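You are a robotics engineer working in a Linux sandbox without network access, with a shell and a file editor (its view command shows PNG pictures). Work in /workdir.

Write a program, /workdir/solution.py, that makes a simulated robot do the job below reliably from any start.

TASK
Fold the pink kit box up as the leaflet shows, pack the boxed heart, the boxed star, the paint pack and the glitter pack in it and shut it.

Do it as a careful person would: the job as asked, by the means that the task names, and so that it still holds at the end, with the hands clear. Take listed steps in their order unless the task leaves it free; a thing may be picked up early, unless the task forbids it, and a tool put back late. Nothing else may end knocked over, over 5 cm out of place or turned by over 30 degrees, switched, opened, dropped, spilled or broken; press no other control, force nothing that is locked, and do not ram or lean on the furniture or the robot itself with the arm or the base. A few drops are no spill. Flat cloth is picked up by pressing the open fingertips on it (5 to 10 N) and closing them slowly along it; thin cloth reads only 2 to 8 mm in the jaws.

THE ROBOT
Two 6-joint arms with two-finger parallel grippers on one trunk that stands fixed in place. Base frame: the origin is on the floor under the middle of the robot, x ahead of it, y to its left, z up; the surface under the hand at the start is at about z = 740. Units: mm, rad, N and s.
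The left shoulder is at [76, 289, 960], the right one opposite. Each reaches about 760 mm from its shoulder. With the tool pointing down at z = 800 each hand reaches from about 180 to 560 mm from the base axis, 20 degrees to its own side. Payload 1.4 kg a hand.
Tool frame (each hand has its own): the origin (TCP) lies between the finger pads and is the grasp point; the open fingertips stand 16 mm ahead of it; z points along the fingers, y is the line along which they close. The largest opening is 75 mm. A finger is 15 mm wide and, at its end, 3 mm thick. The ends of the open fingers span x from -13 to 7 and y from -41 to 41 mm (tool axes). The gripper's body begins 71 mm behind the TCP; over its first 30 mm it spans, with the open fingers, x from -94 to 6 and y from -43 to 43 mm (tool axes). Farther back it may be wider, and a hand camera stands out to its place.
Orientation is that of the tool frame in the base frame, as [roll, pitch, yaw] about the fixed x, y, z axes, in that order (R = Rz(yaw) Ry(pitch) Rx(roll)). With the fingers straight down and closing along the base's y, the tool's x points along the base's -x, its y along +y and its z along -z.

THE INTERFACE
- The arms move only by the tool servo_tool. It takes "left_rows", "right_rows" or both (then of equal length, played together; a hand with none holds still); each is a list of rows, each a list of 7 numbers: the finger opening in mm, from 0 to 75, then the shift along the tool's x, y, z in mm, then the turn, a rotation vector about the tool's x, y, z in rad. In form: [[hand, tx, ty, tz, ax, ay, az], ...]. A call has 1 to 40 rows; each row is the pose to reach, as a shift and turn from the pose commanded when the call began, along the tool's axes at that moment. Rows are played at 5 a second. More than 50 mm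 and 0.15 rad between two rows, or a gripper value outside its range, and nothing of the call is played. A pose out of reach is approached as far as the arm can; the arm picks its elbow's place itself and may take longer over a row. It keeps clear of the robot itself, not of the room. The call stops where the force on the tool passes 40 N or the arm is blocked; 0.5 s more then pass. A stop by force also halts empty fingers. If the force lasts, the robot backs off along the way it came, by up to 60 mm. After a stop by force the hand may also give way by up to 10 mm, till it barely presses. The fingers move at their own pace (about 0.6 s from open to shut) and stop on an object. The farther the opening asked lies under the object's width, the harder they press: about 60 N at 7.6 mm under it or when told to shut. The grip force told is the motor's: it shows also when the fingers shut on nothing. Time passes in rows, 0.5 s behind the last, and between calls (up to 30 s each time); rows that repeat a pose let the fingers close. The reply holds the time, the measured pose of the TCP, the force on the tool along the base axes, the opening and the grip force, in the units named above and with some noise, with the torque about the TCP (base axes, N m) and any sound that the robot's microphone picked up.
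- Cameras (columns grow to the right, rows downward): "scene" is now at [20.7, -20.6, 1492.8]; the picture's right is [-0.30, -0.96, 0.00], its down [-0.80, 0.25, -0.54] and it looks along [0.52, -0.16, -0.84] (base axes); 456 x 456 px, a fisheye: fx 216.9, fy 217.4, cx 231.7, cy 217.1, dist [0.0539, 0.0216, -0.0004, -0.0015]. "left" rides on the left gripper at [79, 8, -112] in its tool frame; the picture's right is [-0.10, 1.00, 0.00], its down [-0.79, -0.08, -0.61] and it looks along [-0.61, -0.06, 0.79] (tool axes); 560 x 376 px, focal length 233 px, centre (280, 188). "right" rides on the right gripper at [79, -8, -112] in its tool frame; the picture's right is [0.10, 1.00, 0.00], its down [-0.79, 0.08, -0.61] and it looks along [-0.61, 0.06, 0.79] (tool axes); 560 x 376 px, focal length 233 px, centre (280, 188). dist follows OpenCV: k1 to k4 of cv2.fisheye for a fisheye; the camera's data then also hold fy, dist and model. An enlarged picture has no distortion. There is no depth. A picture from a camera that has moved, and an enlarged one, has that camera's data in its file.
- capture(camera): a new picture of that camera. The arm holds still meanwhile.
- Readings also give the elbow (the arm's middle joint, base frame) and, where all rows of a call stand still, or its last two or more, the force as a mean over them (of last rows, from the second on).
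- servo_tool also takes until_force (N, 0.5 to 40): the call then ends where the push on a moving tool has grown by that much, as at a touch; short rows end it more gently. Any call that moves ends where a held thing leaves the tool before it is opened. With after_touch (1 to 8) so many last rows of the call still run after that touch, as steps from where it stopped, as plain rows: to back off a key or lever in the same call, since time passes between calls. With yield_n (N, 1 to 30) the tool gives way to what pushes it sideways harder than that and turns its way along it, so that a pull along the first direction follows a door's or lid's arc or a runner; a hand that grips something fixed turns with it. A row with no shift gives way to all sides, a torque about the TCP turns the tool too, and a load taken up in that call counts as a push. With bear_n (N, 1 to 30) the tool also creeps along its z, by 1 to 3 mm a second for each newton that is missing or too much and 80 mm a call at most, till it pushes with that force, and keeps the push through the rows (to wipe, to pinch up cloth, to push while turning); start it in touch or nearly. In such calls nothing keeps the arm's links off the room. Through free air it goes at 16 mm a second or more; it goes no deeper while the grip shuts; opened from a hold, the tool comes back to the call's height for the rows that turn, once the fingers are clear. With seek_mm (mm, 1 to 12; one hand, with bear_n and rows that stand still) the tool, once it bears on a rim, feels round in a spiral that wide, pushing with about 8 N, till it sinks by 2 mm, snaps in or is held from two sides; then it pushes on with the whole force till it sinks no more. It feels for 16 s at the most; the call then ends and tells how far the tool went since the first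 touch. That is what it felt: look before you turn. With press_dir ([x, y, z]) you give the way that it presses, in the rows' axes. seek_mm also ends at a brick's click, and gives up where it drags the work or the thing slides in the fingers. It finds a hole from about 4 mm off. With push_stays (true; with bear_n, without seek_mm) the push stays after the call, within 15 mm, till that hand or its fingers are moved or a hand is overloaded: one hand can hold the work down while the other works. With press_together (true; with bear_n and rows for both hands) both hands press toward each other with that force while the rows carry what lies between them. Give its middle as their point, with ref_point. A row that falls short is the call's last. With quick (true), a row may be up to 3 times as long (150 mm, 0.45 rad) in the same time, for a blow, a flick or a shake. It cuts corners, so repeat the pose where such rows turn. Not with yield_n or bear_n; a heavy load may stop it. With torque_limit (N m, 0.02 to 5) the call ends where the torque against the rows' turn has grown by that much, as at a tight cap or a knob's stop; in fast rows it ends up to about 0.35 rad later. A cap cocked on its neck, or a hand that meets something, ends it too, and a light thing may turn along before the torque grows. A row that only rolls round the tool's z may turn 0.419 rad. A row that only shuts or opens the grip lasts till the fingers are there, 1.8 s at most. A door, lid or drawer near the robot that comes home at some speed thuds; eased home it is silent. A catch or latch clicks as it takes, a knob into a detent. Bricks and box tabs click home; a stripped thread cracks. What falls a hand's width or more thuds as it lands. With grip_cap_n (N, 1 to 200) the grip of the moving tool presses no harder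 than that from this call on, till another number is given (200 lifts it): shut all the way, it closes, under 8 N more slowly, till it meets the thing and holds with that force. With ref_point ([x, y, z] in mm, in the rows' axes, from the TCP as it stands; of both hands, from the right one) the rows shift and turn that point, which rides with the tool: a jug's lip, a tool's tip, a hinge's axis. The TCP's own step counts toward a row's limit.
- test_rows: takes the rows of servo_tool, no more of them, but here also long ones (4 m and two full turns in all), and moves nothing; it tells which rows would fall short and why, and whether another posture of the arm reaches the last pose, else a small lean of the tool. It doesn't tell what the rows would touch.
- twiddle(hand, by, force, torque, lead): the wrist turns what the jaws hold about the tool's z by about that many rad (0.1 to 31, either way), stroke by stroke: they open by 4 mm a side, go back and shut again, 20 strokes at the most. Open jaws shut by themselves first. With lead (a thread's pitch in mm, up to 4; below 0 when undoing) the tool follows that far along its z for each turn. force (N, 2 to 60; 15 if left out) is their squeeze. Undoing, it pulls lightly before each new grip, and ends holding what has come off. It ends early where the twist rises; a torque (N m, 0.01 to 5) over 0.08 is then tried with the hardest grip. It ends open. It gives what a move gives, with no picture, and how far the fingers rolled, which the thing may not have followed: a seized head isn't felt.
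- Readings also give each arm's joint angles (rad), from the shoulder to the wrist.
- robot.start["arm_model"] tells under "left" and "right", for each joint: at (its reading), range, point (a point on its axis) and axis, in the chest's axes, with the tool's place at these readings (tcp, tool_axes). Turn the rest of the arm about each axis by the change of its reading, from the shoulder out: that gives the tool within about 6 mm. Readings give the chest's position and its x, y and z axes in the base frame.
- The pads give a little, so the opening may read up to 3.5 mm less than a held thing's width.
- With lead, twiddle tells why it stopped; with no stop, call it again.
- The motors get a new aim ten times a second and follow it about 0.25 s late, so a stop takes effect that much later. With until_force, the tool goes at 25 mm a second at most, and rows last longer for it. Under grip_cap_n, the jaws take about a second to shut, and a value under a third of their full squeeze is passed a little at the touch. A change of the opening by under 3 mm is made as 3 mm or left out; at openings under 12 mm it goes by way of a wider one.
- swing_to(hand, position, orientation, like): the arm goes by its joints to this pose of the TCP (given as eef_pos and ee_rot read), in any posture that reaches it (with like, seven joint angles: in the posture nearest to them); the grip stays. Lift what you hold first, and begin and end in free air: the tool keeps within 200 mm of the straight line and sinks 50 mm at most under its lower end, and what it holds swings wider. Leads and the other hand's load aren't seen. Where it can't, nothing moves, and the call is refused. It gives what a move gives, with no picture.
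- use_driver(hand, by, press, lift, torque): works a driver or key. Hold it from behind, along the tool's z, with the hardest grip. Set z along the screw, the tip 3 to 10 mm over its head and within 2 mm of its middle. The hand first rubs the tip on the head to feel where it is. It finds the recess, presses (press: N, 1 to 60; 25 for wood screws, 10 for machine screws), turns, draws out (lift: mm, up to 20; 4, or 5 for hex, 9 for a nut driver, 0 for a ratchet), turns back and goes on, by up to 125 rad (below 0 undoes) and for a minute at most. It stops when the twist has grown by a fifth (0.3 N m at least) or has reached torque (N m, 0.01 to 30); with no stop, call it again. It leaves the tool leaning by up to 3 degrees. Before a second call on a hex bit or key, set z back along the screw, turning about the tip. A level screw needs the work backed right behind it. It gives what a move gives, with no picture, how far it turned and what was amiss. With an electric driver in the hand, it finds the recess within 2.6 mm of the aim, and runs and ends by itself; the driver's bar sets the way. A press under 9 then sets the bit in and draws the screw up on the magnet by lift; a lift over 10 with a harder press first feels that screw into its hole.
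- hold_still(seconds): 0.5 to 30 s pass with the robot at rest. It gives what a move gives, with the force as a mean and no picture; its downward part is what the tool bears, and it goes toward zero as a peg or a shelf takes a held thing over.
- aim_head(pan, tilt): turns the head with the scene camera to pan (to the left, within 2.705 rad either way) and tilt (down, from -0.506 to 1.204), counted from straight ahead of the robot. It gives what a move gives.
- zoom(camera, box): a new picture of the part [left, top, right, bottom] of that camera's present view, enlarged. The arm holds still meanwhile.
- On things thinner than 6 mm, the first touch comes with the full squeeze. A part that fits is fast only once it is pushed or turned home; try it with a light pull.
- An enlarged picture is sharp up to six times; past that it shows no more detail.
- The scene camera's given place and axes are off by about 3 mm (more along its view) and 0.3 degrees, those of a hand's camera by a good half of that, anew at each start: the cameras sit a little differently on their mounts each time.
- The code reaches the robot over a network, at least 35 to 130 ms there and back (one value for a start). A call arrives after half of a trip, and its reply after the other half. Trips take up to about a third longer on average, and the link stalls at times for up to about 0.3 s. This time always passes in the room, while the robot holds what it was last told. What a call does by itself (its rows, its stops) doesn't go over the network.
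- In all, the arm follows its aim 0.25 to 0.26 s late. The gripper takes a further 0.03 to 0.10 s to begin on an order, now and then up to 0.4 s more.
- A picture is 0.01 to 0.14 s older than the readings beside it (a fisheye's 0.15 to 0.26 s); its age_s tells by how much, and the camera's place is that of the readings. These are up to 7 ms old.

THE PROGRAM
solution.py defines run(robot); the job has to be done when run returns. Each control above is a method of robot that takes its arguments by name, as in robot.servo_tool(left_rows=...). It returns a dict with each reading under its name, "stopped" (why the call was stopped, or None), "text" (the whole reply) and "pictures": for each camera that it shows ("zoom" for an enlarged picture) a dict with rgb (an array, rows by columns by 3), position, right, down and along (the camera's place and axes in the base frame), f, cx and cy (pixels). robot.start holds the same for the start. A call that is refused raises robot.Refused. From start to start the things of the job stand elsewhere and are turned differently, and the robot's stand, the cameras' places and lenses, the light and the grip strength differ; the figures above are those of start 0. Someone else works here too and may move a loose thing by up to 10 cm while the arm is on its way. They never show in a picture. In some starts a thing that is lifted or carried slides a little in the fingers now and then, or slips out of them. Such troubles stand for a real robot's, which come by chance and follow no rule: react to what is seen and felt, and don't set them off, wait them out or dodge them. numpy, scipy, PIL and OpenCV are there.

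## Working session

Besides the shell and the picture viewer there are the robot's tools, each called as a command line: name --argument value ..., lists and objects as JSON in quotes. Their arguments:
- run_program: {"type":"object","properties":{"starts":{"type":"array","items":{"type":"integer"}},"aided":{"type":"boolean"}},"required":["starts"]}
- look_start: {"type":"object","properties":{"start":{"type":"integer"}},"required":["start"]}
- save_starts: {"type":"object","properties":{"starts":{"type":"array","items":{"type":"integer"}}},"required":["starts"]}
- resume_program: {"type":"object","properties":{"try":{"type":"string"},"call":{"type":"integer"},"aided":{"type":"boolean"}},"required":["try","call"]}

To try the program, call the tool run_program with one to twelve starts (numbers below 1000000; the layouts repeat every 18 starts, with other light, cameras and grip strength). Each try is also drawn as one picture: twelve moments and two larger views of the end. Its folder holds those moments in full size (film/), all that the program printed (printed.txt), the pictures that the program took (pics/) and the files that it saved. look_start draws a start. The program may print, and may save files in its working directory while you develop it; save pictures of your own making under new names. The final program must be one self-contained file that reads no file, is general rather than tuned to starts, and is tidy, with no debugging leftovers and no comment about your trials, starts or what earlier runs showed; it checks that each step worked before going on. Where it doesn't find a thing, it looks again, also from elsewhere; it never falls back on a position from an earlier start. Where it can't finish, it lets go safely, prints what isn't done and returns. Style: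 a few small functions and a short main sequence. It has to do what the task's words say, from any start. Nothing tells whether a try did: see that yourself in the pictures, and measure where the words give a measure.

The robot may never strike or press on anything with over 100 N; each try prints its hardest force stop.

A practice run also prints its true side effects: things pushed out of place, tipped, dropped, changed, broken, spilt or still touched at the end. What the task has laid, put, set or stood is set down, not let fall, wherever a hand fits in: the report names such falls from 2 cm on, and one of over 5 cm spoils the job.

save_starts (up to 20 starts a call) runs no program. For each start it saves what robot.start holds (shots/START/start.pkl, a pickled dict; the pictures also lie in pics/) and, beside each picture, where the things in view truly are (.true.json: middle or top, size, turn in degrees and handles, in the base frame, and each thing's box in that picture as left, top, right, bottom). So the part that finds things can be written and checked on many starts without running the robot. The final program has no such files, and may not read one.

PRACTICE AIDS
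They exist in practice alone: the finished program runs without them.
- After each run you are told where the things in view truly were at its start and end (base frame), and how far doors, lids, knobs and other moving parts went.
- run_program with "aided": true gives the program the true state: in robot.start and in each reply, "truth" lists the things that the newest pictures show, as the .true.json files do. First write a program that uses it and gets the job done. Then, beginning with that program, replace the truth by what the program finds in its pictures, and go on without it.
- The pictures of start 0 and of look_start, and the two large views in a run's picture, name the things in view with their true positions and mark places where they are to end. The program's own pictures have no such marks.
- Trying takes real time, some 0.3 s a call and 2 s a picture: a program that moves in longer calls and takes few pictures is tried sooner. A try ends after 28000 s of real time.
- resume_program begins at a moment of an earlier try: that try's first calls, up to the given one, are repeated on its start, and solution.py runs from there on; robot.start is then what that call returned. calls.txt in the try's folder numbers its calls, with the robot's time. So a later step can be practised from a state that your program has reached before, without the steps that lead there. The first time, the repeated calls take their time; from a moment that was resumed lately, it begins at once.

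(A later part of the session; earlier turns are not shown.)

```bash
cd /workdir; ls; wc -l src/*
```

```text
an.py
build.py
cal.pkl
cal0.py
cal1.py
e1.py
e2.py
e3.py
kin.py
lg.py
lib.py
lib0.py
pics
rec.py
rect.py
runs
sheet.py
shots
solution.py
src
start0
top.py
v
  133 src/a_base.py
  120 src/b_move.py
  146 src/c_see.py
   80 src/dev.py
  208 src/e_fold.py
   13 src/f_pack.py
   40 src/g_shut.py
  740 total
```

```bash
cd /workdir; cat src/a_base.py src/b_move.py
```

```text
import re

import cv2
import numpy as np
from scipy.ndimage import map_coordinates
from scipy.spatial.transform import Rotation

TABLE = 740.0
CARD = 2.6
UP = np.array([0.0, 0.0, 1.0])
TIP = np.array([2.0, 0.0, 16.0])
JOINTS = [0, 1, 3, 4, 5, 6]
STIFF = np.array([72, 72, 72, 10, 10, 10.0])
SAG = np.radians([0, 0.07, 0.17, 0.6, 0.5, 0])
FREE = np.zeros(6)


class Failed(Exception):
    """A step that could not be done."""


def vec(*v):
    return np.array(v, float)


def unit(v):
    return np.asarray(v, float) / np.linalg.norm(v)


def turn(v):
    return cv2.Rodrigues(np.asarray(v, float))[0]


def rotvec(R):
    return Rotation.from_matrix(R).as_rotvec()


def cross(a, b):
    return np.array([a[1] * b[2] - a[2] * b[1], a[2] * b[0] - a[0] * b[2], a[0] * b[1] - a[1] * b[0]])


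def shove(force, at=(0, 0, 0)):
    """A push: a force and its torque, when it acts so far from the middle of the fingertips."""
    return np.r_[force, cross(at, force)]


def attitude(yaw, lean=0.0, toward=0.0):
    """Tool axes: fingers down and turned by yaw, then leant so that they point toward a bearing (degrees)."""
    t = np.radians(toward)
    tilt = turn(np.radians(lean) * vec(np.sin(t), -np.cos(t), 0))
    return tilt @ turn(np.radians(yaw) * UP) @ np.diag([-1.0, 1.0, -1.0])


class Arm:
    """One arm: its kinematics, the errors of its readings and the pose last commanded."""

    def __init__(self, start, side):
        model = start["arm_model"][side]
        chest = np.array(start["chest position"])
        self.side = side
        self.home = np.array(model["at"])[JOINTS]
        self.limits = np.array(model["range"])[JOINTS]
        self.points = np.array(model["point"])[JOINTS] + chest
        self.axes = [unit(a) for a in np.array(model["axis"])[JOINTS]]
        self.tcp = np.array(model["tcp"]) + chest
        self.tool = Rotation.from_matrix(np.array(model["tool_axes"]).T).as_matrix()
        self.errors = np.zeros(12)
        self.rest = vec(0, 0.8, 1.4, 0.9, 1.57, 0)
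        self.read(start)
        self.resync()
        self.grip = min(75.0, self.opening)

    def read(self, reply):
        self.q = np.array(reply[self.side + "_joint angles"])[JOINTS]
        self.seen = (np.array(reply[self.side + "_eef_pos"]),
                     Rotation.from_euler("xyz", reply[self.side + "_ee_rot"]).as_matrix())
        self.opening = reply[self.side + "_opening"]
        self.squeeze = reply[self.side + "_grip_force"]
        self.force = np.array(reply[self.side + "_force"])

    def resync(self):
        """Take the pose that was reached as the commanded one."""
        self.told, self.q_told, self.push, self.adrift = self.seen, self.q, FREE, True
        self.aim = self.where()

    def chain(self, q):
        """TCP, tool axes, joint points and joint axes at these joint angles."""
        R, t, points, axes = np.eye(3), np.zeros(3), [], []
        for axis, point, angle in zip(self.axes, self.points, q - self.home):
            points.append(R @ point + t)
            axes.append(R @ axis)
            Q = turn(axis * angle)
            t, R = t + R @ (point - Q @ point), R @ Q
        return R @ self.tcp + t, R @ self.tool, np.array(points), np.array(axes)

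    def bent(self, q):
        """The chain as it truly stands, with gravity's sag and the calibrated errors."""
        p, R, P, A = self.chain(q)
        masses = [(1, 1.3, (P[1] + P[2]) / 2), (2, 1.0, (P[2] + P[3]) / 2), (3, 0.7, P[4]),
                  (5, 0.8, p + R @ vec(-44, 0, -90))]
        load = [9.8e-3 * A[j] @ cross(UP, sum(m * (c - P[j]) for link, m, c in masses if link >= j))
                for j in range(6)]
        p, R, P, A = self.chain(q + self.errors[:6] + SAG * load)
        return p + self.errors[6:9], R, P + self.errors[6:9], A

    def where(self):
        """True place of the fingertips and true tool axes."""
        p, R = self.bent(self.q - SAG * STIFF * (self.q_told - self.q))[:2]
        return p + R @ TIP, R

    def pushing(self, q, push):
        """The joint angles to command so that the fingertips, held at q, give this push."""
        p, R, P, A = self.bent(q)
        levers = np.cross(A, p + R @ TIP - P)
        ahead = (1 / STIFF + SAG) * (levers @ push[:3] + A @ push[3:]) / 1000
        ahead /= max(1, np.linalg.norm(ahead @ levers) / 115)
        return np.clip(q + ahead, self.limits[:, 0] + 0.02, self.limits[:, 1] - 0.02)

    def solve(self, tip, R, q):
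        """Joint readings that truly give this pose, and the miss in mm and degrees: the tool's attitude gives way first."""
        low, high = self.limits[:, 0] + 0.04, self.limits[:, 1] - 0.04
        for _ in range(40):
            p, S, P, A = self.bent(q)
            p = p + S @ TIP
            miss = np.r_[tip - p, 15 * rotvec(R @ S.T)]
            J = np.vstack([np.cross(A, p - P).T, 15 * A.T])
            for _ in range(3):
                step = np.linalg.solve(J.T @ J + 3 * np.eye(6), J.T @ miss)
                J[:, ((q <= low) & (step < 0)) | ((q >= high) & (step > 0))] = 0
            q = np.clip(q + step / max(1, np.abs(step).max() / 0.3), low, high)
            if np.abs(step).max() < 3e-4:
                break
        return q, np.linalg.norm(miss[:3]), np.degrees(np.linalg.norm(miss[3:]) / 15)


def between(a, b, step, swing=0.125):
    """Poses (tip, axes, opening, push) from a to b, in rows no longer than step."""
    w = rotvec(a[1].T @ b[1])
    n = int(max(1, np.ceil(np.linalg.norm(b[0] - a[0]) / step), np.ceil(np.linalg.norm(w) / swing),
                np.ceil(np.linalg.norm(b[3][:3] - a[3][:3]) / 4)))
    return [(a[0] + (b[0] - a[0]) * t, a[1] @ turn(w * t), b[2], a[3] + (b[3] - a[3]) * t)
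            for t in np.arange(1, n + 1) / n]


def evened(paths):
    n = max(map(len, paths.values()))
    return {arm: rows + rows[-1:] * (n - len(rows)) for arm, rows in paths.items()}


class Rig:
    """The robot with its two calibrated arms."""

    def __init__(self, robot):
        self.robot = robot
        self.left, self.right = Arm(robot.start, "left"), Arm(robot.start, "right")
        self.arms = (self.left, self.right)
        self.heard = ""

    def path(self, arm, stops, step):
        """Rows (tip, axes, opening, push, joint angles) through the stops; None in a stop keeps the last value."""
        last, poses = (*arm.aim, arm.grip, arm.push), []
        for stop in stops:
            if len(stop) == 3 and stop[0] is None and stop[1] is None:
                poses += [last] * 2
            poses += between(last, [old if new is None else new for old, new in zip(last, (*stop, None, None, None))], step)
            last = poses[-1]
        q, told, rows = arm.q, arm.q_told, []
        for tip, R, grip, push in poses:
            q, miss, askew = arm.solve(tip, R, q)
            if miss > 3 or askew > 45:
                raise Failed(f"the {arm.side} hand does not reach {tip.round()}")
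            goal = arm.pushing(q, push)
            (p0, R0), (p1, R1) = arm.chain(told)[:2], arm.chain(goal)[:2]
            n = int(max(np.linalg.norm(p1 - p0) / 44, np.linalg.norm(rotvec(R0.T @ R1)) / 0.135)) + 1
            rows += [(tip, R, grip, push, told + (goal - told) * k / n) for k in range(1, n + 1)]
            told = goal
        return rows

    def send(self, paths, **options):
        call = {}
        for arm, rows in paths.items():
            p0, R0 = arm.told
            call[arm.side + "_rows"] = out = []
            for tip, R, grip, push, q in rows:
                p, S = arm.chain(q)[:2]
                out.append([float(v) for v in (grip, *(R0.T @ (p - p0)), *rotvec(R0.T @ S))])
            arm.told, arm.q_told, arm.aim, arm.grip, arm.push = (p, S), q, (tip, R), grip, push
        reply = self.robot.servo_tool(**call, **options)
        self.heard += reply["text"]
        for arm in self.arms:
            arm.read(reply)
        return reply

    def play(self, paths, **options):
        """Plays the rows. After a jolt to a pressing hand or a snap in the jaws, both hands take up their work again."""
        self.heard = ""
        for _ in range(6):
            paths = evened(paths)
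            while True:
                reply = self.send({arm: rows[:40] for arm, rows in paths.items()}, **options)
                if reply["stopped"] or "out of reach" in reply["text"]:
                    break
                paths = {arm: rows[40:] for arm, rows in paths.items()}
                if not any(paths.values()):
                    return
            jolt = re.search(r"row (\d+) \((\w+) hand\): the (force|held thing)", reply["stopped"] or "")
            done = max(0, int(jolt[1]) - 2) if jolt else 0
            left = {arm: paths[arm][done:] if arm in paths else [(*arm.aim, arm.grip, arm.push)] for arm in self.arms}
            for arm in self.arms if reply["stopped"] else paths:
                arm.resync()
            if not jolt or jolt[3] == "force" and not left[getattr(self, jolt[2])][0][3].any():
                break
            again = evened({arm: self.path(arm, [left[arm][0][:4]], 10) for arm in self.arms})
            paths = {arm: again[arm] + left[arm][1:] for arm in self.arms}
        raise Failed("a move was stopped: " + (reply["stopped"] or "out of reach"))

    def anchor(self, arm):
        """After a stop the commanded pose is only roughly known: an absolute move in free air sets it again."""
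        if arm.adrift:
            p, R = arm.told
            reply = self.robot.swing_to(hand=arm.side, position=p.tolist(), like=np.insert(arm.q_told, 2, 0).tolist(),
                                        orientation=Rotation.from_matrix(R).as_euler("xyz").tolist())
            arm.read(reply)
            arm.adrift = False

    def go(self, arm, *stops, step=35, **options):
        self.play({arm: self.path(arm, stops, step)}, **options)

    def both(self, stops, step=35):
        self.play({arm: self.path(arm, way, step) for arm, way in stops.items()})


def strain(arm, poses):
    """How far, in degrees, the tool's attitude has to give way along these poses."""
    q, worst = arm.rest, 0
    for tip, R, *_ in poses:
        q, miss, askew = arm.solve(tip, R, q)
        worst = max(worst, askew + 10 * miss)
    return worst


def bearing(v):
    return np.degrees(np.arctan2(v[1], v[0]))


def wrap(angle, period=360):
    return (angle + period / 2) % period - period / 2


def heading(arm, point, yaw):
    """Of the two yaws that close the fingers along the same line, the one that suits the wrist."""
    ahead = bearing(point - arm.points[0])
    return ahead + wrap(yaw - ahead, 180)
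```

```bash
cd /workdir; cat src/e_fold.py src/f_pack.py src/g_shut.py
```

```text
class Crease:
    """A crease of the flat blank: a point on it, the way its flap lies and the flap's length."""

    def __init__(self, box, x, y, way, length):
        self.point, self.length = box.at(x, y, CARD / 2), length
        self.bearing = np.degrees(box.yaw) + way
        self.out = turn(np.radians(self.bearing) * UP)[:, 0]

    def axes(self, angle):
        a = np.radians(angle)
        return np.cos(a) * self.out + np.sin(a) * UP, np.cos(a) * UP - np.sin(a) * self.out

    def at(self, angle, radius, under=0.0):
        along, normal = self.axes(angle)
        return self.point + radius * along - under * normal

    def force(self, angle, size):
        return shove(size * self.axes(angle)[1])

    def angle(self, p):
        return np.degrees(np.arctan2(p[2] - self.point[2], (p - self.point) @ self.out))

    def tool(self, arm, lean, tilt=0):
        """Fingers closing across the crease, leant outward by lean and along the crease by tilt."""
        yaw = heading(arm, self.point, self.bearing + 90)
        return attitude(yaw, lean, self.bearing) @ turn(vec(0, -np.radians(tilt), 0))


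def pin(rig, arm, point, force=14, lean=30):
    """Holds the card down with the shut fingertips, the hand leaning back to its own side."""
    s = 1 if arm is rig.right else -1
    R = attitude(s * 30, lean, s * 80)
    rig.go(arm, (point + 80 * UP, R, 0, FREE))
    rig.go(arm, (point + 12 * UP,), (point + 4 * UP,), (point,), (None, None, None, shove(-force * UP)), step=18)


def pry(rig, arm, crease, start, upto, hold=0, press=24, squeeze=13):
    """One fingertip pins the card behind the crease; the other's pad takes the flap's edge and rolls it up."""
    def straddle(behind, roll, opening, ask, push, on_one=True):
        half = (opening / 2 + 1.5) * crease.axes(roll)[0]
        force = -push * UP - (roll > 0) * push / 6 * crease.out
        return crease.at(0, -behind, -CARD / 2) + half, crease.tool(arm, roll, tilt), ask, shove(force, -half * on_one)

    def rolling(behind, angles, push):
        def seen_from_foot(a, radius, under=0):
            way = crease.at(a, radius, under) - crease.at(0, -behind, -CARD / 2)
            return way, np.degrees(np.arcsin(unit(way)[2]))

        for a in angles:
            way, roll = seen_from_foot(a, crease.length) if a < 120 else seen_from_foot(a, behind / 2, 2.8)
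            if a < 120:
                roll = min(30, roll - max(0, seen_from_foot(start, crease.length)[1] - 2)) if a < 110 else 30
            opening = way @ crease.axes(roll)[0] - 1.5
            yield straddle(behind, roll, opening, max(12, opening - np.interp(a, [80, 110], [10, 3])), push, a < 160)

    behind = 68 - crease.length * np.cos(np.radians(start))
    for tilt in (0, 10, 20, 30):
        if strain(arm, rolling(behind, range(start, upto, 15), 0)) < 1:
            break
    tip, R = straddle(behind, 2 if start else -2.5, 74.5, 0, 0)[:2]
    rig.go(arm, (tip + 70 * UP, R, 74.5, FREE), (tip + 35 * UP,), grip_cap_n=squeeze)
    landing = [(tip + 4 * UP,), (tip + UP,), (tip, R, None, shove(-4 * UP))]
    if start:
        rig.go(arm, *landing, straddle(behind, 2, 74.5, 74.5, press), step=7)
    else:
        rig.go(arm, *landing, (tip, R, None, shove(-0.7 * press * UP)), step=7)
        for ask in (55, 50, 45):
            rig.go(arm, (None, None, ask))
            print('  bite', arm.opening, arm.squeeze)
            if arm.opening > ask + 2:
                break
        behind = arm.opening + 1.5 - crease.length
    way = list(rolling(behind, [start] * 2 + list(range(start, upto + 1, 3)), press))
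    rig.go(arm, *way)
    print('pry tilt', tilt, 'ask', round(way[-1][2], 1), arm.opening, arm.squeeze); tell(arm, rig.box); snap(rig, 'roll')
    if hold:
        rig.robot.hold_still(seconds=hold)
    back = list(rolling(behind, range(upto, min(80, (start + upto) // 2 - 10), -10), 8))
    rig.go(arm, *[(tip, R, min(75, ask + min(20, 4 * k)), push) for k, (tip, R, ask, push) in enumerate(back, 1 if hold else 5)], grip_cap_n=200)
    unpin(rig, arm)


def unpin(rig, arm):
    """Lifts a pressing hand off without dragging the card."""
    tip = vec(*arm.where()[0][:2], arm.aim[0][2])
    rig.go(arm, (tip,), (None, None, None, FREE), (tip + 70 * UP,))


def lay_over(rig, arm, holder, spot, crease, upto, lean, torque, hold=15):
    """Pushes a raised flap up by its edge, lays it over and keeps it there till the crease has set."""
    def pushing(angle):
        now = np.interp(angle, [70, 150], [lean, min(lean, 10)])
        face, depth = max(angle, 107 - now), 0.3 * crease.length
        along, normal = crease.axes(face)
        way = max(angle, face - 20)
        lever = crease.length * np.cos(np.radians(way - angle)) if angle < face else crease.length - depth
        tip = crease.at(angle, crease.length) - depth * along - 3 * normal
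        tip[2] = max(tip[2], TABLE + 4)
        return tip, crease.tool(arm, -now), 0, shove((torque / lever + 1) * crease.axes(way)[1])

    R = crease.tool(arm, -lean)
    rig.go(arm, (crease.at(0, crease.length + 15, -70), R, 0, FREE))
    rig.go(arm, (crease.at(0, crease.length + 12, -5),), (crease.at(0, crease.length - 14, -5),), (None,), step=10)
    rig.go(arm, (crease.at(0, crease.length - 14, 0),), (None, None, None, shove(-6 * UP)), step=3)
    tell(arm, rig.box)
    pin(rig, holder, spot, 16, 30)
    tell(arm, rig.box); snap(rig, 'pinned')
    rig.go(arm, *map(pushing, range(32, upto, 8)), pushing(upto), step=8)
    tell(arm, rig.box, 'angle %.0f' % crease.angle(arm.where()[0])); snap(rig, 'over')
    rig.robot.hold_still(seconds=hold)
    rig.go(arm, *[(crease.at(a, 0.75 * crease.length, 4), None, 0, FREE) for a in range(upto - 20, 70, -20)],
           (crease.at(75, crease.length + 40, 10),), step=15)
    unpin(rig, holder)


def carry(rig, arm, box, side, goal):
    """Takes the box by a standing side and slides it to the goal."""
    grip = vec(side * 88, 0, 26)
    yaw = heading(arm, box.at(*grip), np.degrees(box.yaw) + 90) - np.degrees(box.yaw)
    middle, swing = vec(0, 49, 0), np.radians(wrap(np.degrees(goal.yaw - box.yaw)))
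    a, b = box.at(*middle), goal.at(*middle)
    way = []
    for t in np.linspace(0, 1, 11):
        now = box.yaw + swing * t
        centre = a + (b - a) * t - vec(25 * np.sin(np.pi * t ** 0.5), 0, 0)
        way.append((centre + turn(now * UP) @ (grip - middle), attitude(yaw + np.degrees(now))))
    print('carry', strain(arm, way))
    tip, R = way[0]
    rig.go(arm, (tip + 70 * UP + box.R @ vec(side * 4, 0, 0), R, 45, FREE))
    rig.go(arm, (tip + box.R @ vec(side * 4, 0, 0),), (tip, R, 20), (None, None, 0), step=15, grip_cap_n=30)
    print(arm.opening)
    rig.go(arm, *way, step=15)
    rig.go(arm, (None, None, 35), (None,), (arm.aim[0] + 70 * UP,), grip_cap_n=200)


def fold_ear(rig, arm, box, sx, sy, upto=145, hold=10):
    """Takes a standing ear by its faces and swings it in, well past square."""
    def along(angle):
        return box.R @ vec(-sx * np.sin(np.radians(angle)), sy * np.cos(np.radians(angle)), 0)

    def swung(angle, opening, height=29, out=0):
        tip = box.at(sx * (86.5 + out), sy * 58.5, height) + 40 * along(angle)
        ahead = bearing(tip - arm.points[0])
        return tip, attitude(np.clip(midway + sx * sy * (angle - 75), ahead - 108, ahead + 108)), opening, FREE

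    midway = heading(arm, box.at(sx * 86.5, sy * 58.5, 0), bearing(along(75)))
    rig.go(arm, swung(0, 44, 85, 5), grip_cap_n=12)
    rig.go(arm, swung(0, 44, 29, 5), swung(10, 20, out=2), swung(20, 12), (None, None, 0), step=15)
    grip = arm.opening
    rig.go(arm, *[swung(a, 0) for a in range(35, upto + 1, 10)])
    tell(arm, box, 'ear %.1f' % grip); snap(rig, 'swung')
    rig.robot.hold_still(seconds=hold)
    rig.go(arm, *[swung(a, 0) for a in range(upto - 15, 84, -15)], (None, None, 30), swung(85, 30, 85), grip_cap_n=200)


def tip_up(rig, arm, box, sx, sy, angle):
    """Tips the box by an ear over its front or back edge, so that the table bends that wall up."""
    hinge, ear = box.at(0, sy * 61.5, 0), box.at(sx * 48, sy * 60, 20)
    R = attitude(heading(arm, ear, np.degrees(box.yaw)))

    def tipped(a):
        Q = turn(-sy * np.radians(a) * box.R[:, 0])
        return hinge + Q @ (ear - hinge), Q @ R, 0, shove(-min(7, a) * UP)

    rig.go(arm, (ear + 70 * UP, R, 36, FREE))
    rig.go(arm, (ear,), (None, None, 0), step=15, grip_cap_n=40)
    print('ear', arm.opening)
    rig.go(arm, *map(tipped, range(4, angle + 1, 4)))
    tell(arm, box); snap(rig, 'tipped', 160)
    rig.go(arm, *map(tipped, range(angle - 4, -1, -4)), (None, None, 30), (ear + 70 * UP,), grip_cap_n=200)


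def roll_front(rig, arm, box):
    """Raises the front wall and rolls its inner wall over the ears, one finger leading and the other backing."""
    front, top = Crease(box, 0, -61.5, -90, 94.5), Crease(box, 0, -58, -90, 42.5)
    top.point = box.at(0, -58, 46.5)

    def rolling(angle):
        lean = np.interp(angle, [120, 140, 190, 240], [30, 20, 20, 0])
        lead, across = top.at(angle, np.interp(angle, [185, 235], [28, 37]), 3), -top.axes(-lean)[0]
        back = np.interp(angle, [115, 140, 160, 185, 270], [-45, -88, -88, -63, -61])
        opening = max(0, (box.local(lead)[1] - 1.5 - back) / np.cos(np.radians(lean)))
        half = (opening / 2 + 1.5) * across
        force = 8 * top.axes(angle)[1] if angle < 185 else 8 * np.cos(np.radians(angle)) * UP
        return lead - half, front.tool(arm, -lean), opening, shove(force, half)

    R = front.tool(arm, -35)
    rig.go(arm, (front.at(0, 110, -70), R, 0, FREE))
    rig.go(arm, (front.at(0, 108, -3),), step=15)
    rig.go(arm, (front.at(0, 87, -3),), *[(front.at(a, np.interp(a, [8, 40], [85, 77]), 3), R, 0, front.force(a + 20, 4))
                                        for a in range(8, 101, 8)], step=10)
    tell(arm, box, 'up'); snap(rig, 'up')
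    for lo, hi in ((120, 190), (195, 245)):
        rig.go(arm, *map(rolling, range(lo, hi + 1, 5)), step=8)
        tell(arm, box, 'a%d' % hi); snap(rig)
    rig.go(arm, (box.at(0, -57, 16), None, 0, FREE), grip_cap_n=25)
    for force in (24, 30, 33):
        rig.go(arm, (box.at(0, -58, 12), None, 0, shove(-force * UP)), (None,), (None,))
        if "click" in rig.heard:
            break
    tell(arm, box); snap(rig, 'pushed')
    rig.go(arm, (None, None, 0, FREE), (None, None, 24), (box.at(0, -58, 75),), (None, None, 0), grip_cap_n=200)
    rig.go(arm, (box.at(0, -58, 55), attitude(heading(arm, box.origin, np.degrees(box.yaw) + 90))), (box.at(0, -58, 50),),
           (None, None, None, shove(-25 * UP)), step=12)
    rig.robot.hold_still(seconds=10)
    unpin(rig, arm)


ITEMS = {"boxed heart": (56, 46), "boxed star": (56, 46), "paint pack": (75, 26), "glitter pack": (40, 26)}


def move_item(rig, arm, name, item, goal):
    yaw = heading(arm, item.origin, np.degrees(item.yaw))
    rig.go(arm, (item.at(0, 0, 90), attitude(yaw), 75, FREE))
    rig.go(arm, (item.at(0, 0, 5),), (None, None, 0), step=20, grip_cap_n=20)
    print(name, arm.opening)
    R = attitude(heading(arm, goal.origin, np.degrees(goal.yaw)))
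    rig.go(arm, (item.at(0, 0, 80),), (goal.at(0, 0, 80), R))
    rig.go(arm, (goal.at(0, 0, 6),), (None, None, ITEMS[name][1] + 12), (goal.at(0, 0, 90),), step=20, grip_cap_n=200)


def shut(rig, box):
    """The left hand holds a side wall while the right one pushes the lid up, over and down."""
    holder, arm = rig.arms
    back, lid = Crease(box, 0, 61.5, 90, 159.5), Crease(box, 0, 61.5, 90, 113.5)
    lid.point = back.at(90, 46)

    def raising(a):
        depth = np.interp(a, [15, 62], [14, 28])
        along, normal = back.axes(max(a, 62))
        tip = back.at(a, back.length) - depth * along - 3 * normal
        return tip, back.tool(arm, -45), 0, back.force(max(a, 40), 1.5)

    def lowering(a):
        return lid.at(a, 85, 3), back.tool(arm, -np.interp(a, [110, 170], [45, 20])), 0, lid.force(a, 2.6)

    grip = box.at(86.5, -40, 27)
    R = attitude(heading(holder, grip, np.degrees(box.yaw) + 90), 45, np.degrees(box.yaw) + 90)
    rig.go(holder, (grip + 70 * UP, R, 30, FREE))
    rig.go(holder, (grip,), (None, None, 0), (None, None, None, shove(-12 * UP)), step=15, grip_cap_n=200)
    print(holder.opening)
    rig.go(arm, (back.at(0, 185, -70), back.tool(arm, -45), 0, FREE))
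    rig.go(arm, (back.at(0, 175, -6),), (back.at(0, 146, -6),), *map(raising, range(18, 60, 6)), step=12)
    tell(arm, box); snap(rig, 'a54', 150)
    rig.go(arm, *map(raising, range(60, 91, 6)), *map(lowering, range(96, 121, 6)), step=12)
    tell(arm, box); snap(rig, 'a120', 150)
    rig.go(arm, *map(lowering, range(126, 145, 6)), step=12)
    tell(arm, box); snap(rig, 'a144', 150)
    rig.go(holder, (None, None, None, FREE), (None, None, 24), (grip - 40 * R[:, 2],), (grip - 110 * R[:, 2],))
    checkpoint(rig, 'half')
    rig.go(arm, *map(lowering, range(148, 165, 4)), step=6)
    tell(arm, box); snap(rig, 'a164')
    rig.go(arm, *map(lowering, range(168, 181, 4)), step=6)
    tell(arm, box); snap(rig, 'a180')
    for force in (10, 20):
        rig.go(arm, (None, None, None, shove(-force * UP)), (None,), (None,))
        tell(arm, box); snap(rig, 'pressed')
    checkpoint(rig, 'pressed')
    unpin(rig, arm)
```

```bash
cd /workdir; cat src/c_see.py src/dev.py build.py e1.py e3.py
```

```text
BLANK = [[(0, 257.5), (65, 257.5), (77.5, 221), (82.5, 221), (83, 214), (118.5, 200.5), (118.5, 154),
          (104.5, 128.5), (96, 119.5), (89, 115.5)],
         [(90, 111.5), (119, 111.5), (129.5, 91.5), (129.5, 59), (131.5, 58.5), (131.5, -58.5), (129.5, -59),
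          (129.5, -97), (119, -116), (90, -116)],
         [(83.2, -116), (81, -156), (65.5, -156), (63, -159.3), (33, -159.3), (30, -156), (0, -156)]]


class Frame:
    """The box's place on the table: x to its right side, y toward its lid, z up from the table."""

    def __init__(self, x, y, yaw):
        self.origin, self.yaw, self.R = vec(x, y, TABLE), yaw, turn(yaw * UP)

    def at(self, *p):
        return self.origin + self.R @ vec(*p)

    def local(self, p):
        return (p - self.origin) @ self.R


class View:
    """A picture with its camera."""

    def __init__(self, picture):
        self.rgb = picture["rgb"]
        self.eye = np.array(picture["position"], float)
        self.R = Rotation.from_matrix(np.array([picture[k] for k in ("right", "down", "along")]).T).as_matrix()
        self.f, self.centre = picture["f"], vec(picture["cx"], picture["cy"]) - 0.5
        log = np.log(cv2.GaussianBlur(self.rgb.astype(np.float32), (0, 0), 0.8) + 8)
        self.pink = log[..., 0] + log[..., 2] - 2 * log[..., 1]

    def project(self, points):
        c = (points - self.eye) @ self.R
        return self.centre + self.f * c[..., :2] / np.maximum(c[..., 2:], 1)


def blank_outline(box):
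    points, normals = [], []
    for line in BLANK:
        for a, b in zip(np.array(line), np.array(line[1:])):
            n, d = int(np.linalg.norm(b - a) // 6), unit(b - a)
            for k in range(n):
                x, y = a + (b - a) * (k + 0.5) / n
                for s in (1, -1):
                    points.append(box.at(s * x, y, CARD))
                    normals.append(box.R @ vec(-s * d[1], d[0], 0))
    return np.array(points), np.array(normals)


def edge_offsets(view, u, n, reach):
    """How far along each normal the picture turns from pink to wood, and whether it does."""
    s = np.arange(-reach - 2, reach + 2.01, 0.5)
    q = u[:, None] + s[None, :, None] * n[:, None]
    v = map_coordinates(view.pink, [q[..., 1], q[..., 0]], order=1, cval=np.nan)
    s, rows = s[4:-4], np.arange(len(u))
    step = np.nan_to_num(np.where((v[:, :-8] > 0.15) & (v[:, 8:] < -0.1), v[:, :-8] - v[:, 8:], 0))
    slope = np.nan_to_num(v[:, 2:-6] - v[:, 6:-2]) * (step > 0)
    k = np.argmax(slope * (1 - 0.3 * np.abs(s) / reach), 1)
    w = np.maximum(slope - 0.5 * slope[rows, k][:, None], 0) * (np.abs(s - s[k][:, None]) <= 2)
    return (w * s).sum(1) / (w.sum(1) + 1e-9), step[rows, k] > 0.35


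def locate_camera(view, box):
    """Moves the view's camera till the flat blank's outline fits; gives the fit's information matrix."""
    points, normals = blank_outline(box)
    eye0, R0 = view.eye, view.R
    prior = np.diag([1 / 10 ** 2] * 3 + [1 / 60 ** 2] * 3)
    for reach in (35, 30, 25, 18, 12, 8, 5, 4, 3, 3):
        u = view.project(points)
        t = view.project(points + np.cross(UP, normals)) - u
        n = np.c_[t[:, 1], -t[:, 0]] / (np.linalg.norm(t, axis=1)[:, None] + 1e-9)
        n *= np.sign(np.sum(n * (view.project(points + normals) - u), 1))[:, None]
        d, good = edge_offsets(view, u, n, reach)
        if good.sum() < 30:
            return None
        moves = [np.broadcast_to(e, points.shape) for e in np.eye(3)]
        moves += [np.cross(e * 1e-3, points - view.eye) for e in np.eye(3)]
        J = np.array([np.sum((view.project(points - m) - u) * n, 1) for m in moves]).T[good]
        d, x, sofar = d[good], np.zeros(6), np.r_[view.eye - eye0, 1e3 * rotvec(view.R @ R0.T)]
        for _ in range(10):
            w = 1 / ((reach / 5) ** 2 + (d - J @ x) ** 2)
            info = J.T @ (J * w[:, None]) + prior
            x = np.linalg.solve(info, J.T @ (w * d) - prior @ sofar)
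        view.eye, view.R = view.eye + x[:3], turn(x[3:] * 1e-3) @ view.R
    return info if np.median(np.abs(d - J @ x)) < 0.5 else None


def hand_view(rig, arm):
    """A picture of the hand's camera, placed by the calibrated arm."""
    view = View(rig.robot.capture(camera=arm.side)["pictures"][arm.side])
    p0, R0 = arm.seen
    view.mount = R0.T @ (view.eye - p0), R0.T @ view.R
    view.q = arm.q
    view.eye, view.R = camera_pose(arm, view)
    return view


def camera_pose(arm, view):
    p, R = arm.bent(view.q)[:2]
    return p + R @ (view.mount[0] + arm.errors[9:]), R @ view.mount[1]


def fit_errors(arm, fits):
    """Joint offsets, base shift and camera shift that explain where the hand's camera truly was."""
    spread = np.r_[np.radians([0.5, 1, 1, 2, 2, 4]), 8, 8, 8, 1.7, 1.7, 1.7]

    def misses():
        out = []
        for view, info in fits:
            eye, R = camera_pose(arm, view)
            noise = np.linalg.inv(info) + np.diag([0.7 ** 2] * 3 + [3.0 ** 2] * 3)
            out.append(np.linalg.solve(np.linalg.cholesky(noise), np.r_[view.eye - eye, 1e3 * rotvec(view.R @ R.T)]))
        return np.concatenate(out + [arm.errors / spread])

    for _ in range(3):
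        r, base, J = misses(), arm.errors, []
        for e in np.diag(spread * 0.01):
            arm.errors = base + e
            J.append((misses() - r) / 0.01)
        arm.errors = base - spread * np.linalg.lstsq(np.array(J).T, r, rcond=None)[0]
    p, R = arm.bent(arm.q_told)[:2]
    arm.aim = p + R @ TIP, R
    return np.sqrt(np.mean(misses() ** 2))


def calibrate(rig, arm, box):
    s = 1 if arm is rig.right else -1
    fits = []
    for yaw, lean, toward, height in ((20, 10, 180, 150), (-20, 25, 90, 110), (45, 35, 45, 100), (90, 20, 130, 110),
                                      (130, 30, 90, 90), (60, 0, 0, 80), (0, 25, -20, 110)):
        R = attitude(s * yaw, lean, s * toward)
        sight, eye = R @ unit([-0.3, 0, 0.95]), R @ vec(77, 0, -128)
        tip = box.at(0, 20, 0) - sight * (height + eye[2]) / -sight[2] - eye
        try:
            rig.go(arm, (tip, R, 0))
        except Failed as e:
            print(e)
            continue
        view = hand_view(rig, arm)
        info = locate_camera(view, box)
        if info is not None:
            fits.append((view, info))
            rms = fit_errors(arm, fits)
    print(arm.side, len(fits), round(rms, 2), np.degrees(arm.errors[:6]).round(1), arm.errors[6:].round(1))


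# ---------------------------------------------------------------- dev only
import pickle, base64, traceback, zlib
np.set_printoptions(precision=1, suppress=True, linewidth=170)
class Rec:
    def __init__(s,robot,n0=0):
        s.r=robot; s.start=robot.start; s.Refused=robot.Refused; s.log=[('start',{},robot.start)]; s.n=n0; s.truth={}; s.cps={}; s.fresh=set(); s.note(robot.start)
    def note(s,r):
        if r.get('truth'): s.fresh={t['name'].replace('pink kit box ','') for t in r['truth']}
        for t in r.get('truth') or []: s.truth[t['name'].replace('pink kit box ','')]=t
    def __getattr__(s,n):
        f=getattr(s.r,n)
        def call(**k):
            r=f(**k); s.n+=1; s.log.append((n,k,r)); s.note(r); r['told']={a.side:a.q_told for a in s.rig.arms}; r['n']=s.n
            if n=='servo_tool':
                x=[l for l in r['text'].split('\n') if not l.startswith(('left_','right_','chest','head','time')) and 'joints allow' not in l and 'stops so far' not in l]
                if x: print('  [%d]'%s.n,' | '.join(x)[:260])
            return r
        return call
    def save(s):
        pickle.dump(s.log,open('log.pkl','wb')); pickle.dump(s.cps,open('cps.pkl','wb'))
SHORT={'left side':'LS','right side':'RS','left front ear':'LF','right front ear':'RF','left back ear':'LB','right back ear':'RB','front wall':'FW','wall top':'WT','inner wall':'IW','back wall':'BW','lid':'LID','left lid wing':'LW','right lid wing':'RW','lid flap':'FL'}
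def true_box(rig):
    t=rig.robot.truth['pink kit box']; y=np.radians(t['yaw']); ys=[y]
    for n,v in rig.robot.truth.items():
        if n in('front wall','back wall','left side','right side') and n in rig.robot.fresh:
            a=np.arctan2(v['axis'][1],v['axis'][0]); ys.append(y+(a-y+np.pi/4)%(np.pi/2)-np.pi/4)
    return Frame(t['centre'][0],t['centre'][1],np.mean(ys))
def snap(rig,label='',size=120,cam=None):
    b=true_box(rig); st=rig.scene
    c=(b.at(0,20,20)-st['position']); c=np.array([c@st['right'],c@st['down'],c@st['along']]); th=np.arctan2(np.hypot(*c[:2]),c[2]); u=vec(st['cx'],st['cy'])+st['f']*th*unit(c[:2])
    r=rig.robot.zoom(camera='scene',box=[float(u[0]-size/2),float(u[1]-size/2),float(u[0]+size/2),float(u[1]+size/2)])
    if cam: rig.robot.capture(camera=cam)
    rig.box=true_box(rig)
    seen={t['name'].replace('pink kit box ','') for t in r.get('truth') or []}
    T=rig.robot.truth; t=T['pink kit box']
    print('%d %s: box %s %.0f t%.0f |'%(rig.robot.n,label,vec(*t['centre']).astype(int),t['yaw'],t['tilt']),' '.join('%s%s%.0f'%(v,'=' if k in seen else '~',T[k]['now']) for k,v in SHORT.items() if k in T and abs(T[k]['now'])>1))
def tell(arm,box,label=''):
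    print('  ',label,arm.side[0],'aim',box.local(arm.aim[0]),'is',box.local(arm.where()[0]),'F',arm.force@box.R,'o',arm.opening)
def checkpoint(rig,name):
    d={k:v for k,v in rig.__dict__.items() if k!='robot'}
    rig.robot.cps[name]=(rig.robot.n,rig.robot.truth.copy(),pickle.dumps(plain(d)))
def plain(o,memo=None):
    memo={} if memo is None else memo
    if id(o) in memo: return memo[id(o)]
    if type(o).__name__ in('Arm','Frame','View'):
        memo[id(o)]=r={'__c':type(o).__name__}; r.update({k:plain(v,memo) for k,v in o.__dict__.items()}); return r
    if isinstance(o,dict): return {k:plain(v,memo) for k,v in o.items() if not(isinstance(k,str) and k=='rgb')}
    if isinstance(o,(list,tuple)): return type(o)(plain(v,memo) for v in o)
    return o
def unplain(o,memo):
    if id(o) in memo: return memo[id(o)]
    if isinstance(o,dict) and '__c' in o:
        memo[id(o)]=r=object.__new__(globals()[o['__c']]); r.__dict__.update({k:unplain(v,memo) for k,v in o.items() if k!='__c'}); return r
    if isinstance(o,dict): return {k:unplain(v,memo) for k,v in o.items()}
    if isinstance(o,(list,tuple)): return type(o)(unplain(v,memo) for v in o)
    return o
def run(robot):
    if RESUME:
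        n,truth,d=pickle.loads(base64.b64decode(RESUME)); robot=Rec(robot,n); robot.truth={**truth,**robot.truth}
        rig=object.__new__(Rig); rig.__dict__.update(unplain(pickle.loads(d),{})); rig.robot=robot
    else:
        robot=Rec(robot); rig=Rig(robot)
    robot.rig=rig
    for a in rig.arms: a.rest=vec(0, 0.8, 1.4, 0.9, 1.57, 0)
    for a in rig.arms:
        if len(a.__dict__.get('push',[]))!=6: a.push=FREE
    for a in rig.arms: a.__dict__.setdefault('adrift',True)
    try: experiment(rig)
    except Exception: print('\n'.join(l[:150] for l in traceback.format_exc().split('\n') if l.startswith('  File') or not l.startswith(' '))[-500:]); snap(rig,'error')
    finally:
        robot.save(); print('cps',{k:v[0] for k,v in robot.cps.items()})
def now(rig,*names):
    rig.robot.capture(camera='scene'); return [rig.robot.truth[n]['now'] for n in names]
def park(rig,label='park'):
    rig.both({a:[(vec(*a.aim[0][:2],max(a.aim[0][2],840)),None,None,FREE),(vec(330,s*330,900),attitude(0))] for a,s in zip(rig.arms,(1,-1))}); [rig.anchor(a) for a in rig.arms]; snap(rig,label)
def true_items(rig):
    rig.robot.capture(camera='scene'); T=rig.robot.truth
    return {n:Frame(*T[n]['centre'][:2],np.radians(T[n]['yaw'])) for n in ITEMS}
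"""build.py exp.py [run checkpoint] -> solution.py (dev build)"""
import sys,glob,pickle,base64
s=''.join(open(f).read() for f in sorted(glob.glob('src/?_*.py')))+open('src/dev.py').read()+open(sys.argv[1]).read()
res=None
if len(sys.argv)>2:
    cp=pickle.load(open(glob.glob(f'runs/{sys.argv[2]}*/cps.pkl')[0],'rb'))[sys.argv[3]]; res=base64.b64encode(pickle.dumps(cp)).decode(); print('resume at call',cp[0])
s+=f'\nRESUME={res!r}\n'
compile(s,'solution.py','exec'); open('solution.py','w').write(s)
def prep(rig):
    L,R=rig.arms
    rig.both({L:[(vec(330,330,950),attitude(0),0)],R:[(vec(330,-330,950),attitude(0),0)]})
    rig.robot.aim_head(pan=0.0,tilt=1.1); rig.scene=rig.robot.capture(camera='scene')['pictures']['scene']
    rig.box=true_box(rig)
    for a,s in((R,-1),(L,1)):
        calibrate(rig,a,rig.box); rig.go(a,(vec(330,s*280,900),attitude(0),0))
    checkpoint(rig,'cal')
def experiment(rig):
    if not RESUME: prep(rig)
    L,R=rig.arms; b=rig.box
    RL=attitude(-45,30,-90); RR=attitude(0,35,90)
    rig.both({L:[(b.at(-30,0,40),RL)],R:[(b.at(145,0,30),RR)]})
    tell(L,b);tell(R,b)
    for z in(10,5,2,0,-2,-4,-6):
        rig.both({L:[(b.at(-30,0,z),)],R:[(b.at(145,0,z),)]},step=10); tell(L,b);tell(R,b)
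    checkpoint(rig,'down')
    rig.go(R,(b.at(145,0,-1),))
    for x,z in((135,-1),(131,-1),(128,-1),(126,4),(123,9),(115,9)):
        rig.go(R,(b.at(x,0,z),),step=3); tell(R,b); snap(rig)
    def arc(a,r=30,off=5): 
        a=np.radians(a); return b.at(86.5+r*np.cos(a)+off*np.sin(a),0,1.3+r*np.sin(a)-off*np.cos(a))
    for a in(60,90,120,140):
        rig.go(R,*[(arc(x),) for x in range(40,a+1,10)],step=8); tell(R,b); snap(rig,'to %d'%a)
        rig.go(R,*[(arc(x),) for x in range(a-10,29,-10)],(b.at(120,0,9),),step=8); snap(rig,'rel')
    rig.robot.hold_still(seconds=20); snap(rig,'later')
def experiment(rig):
    L,R=rig.arms
    shut(rig,rig.box); park(rig); checkpoint(rig,'shut')
```

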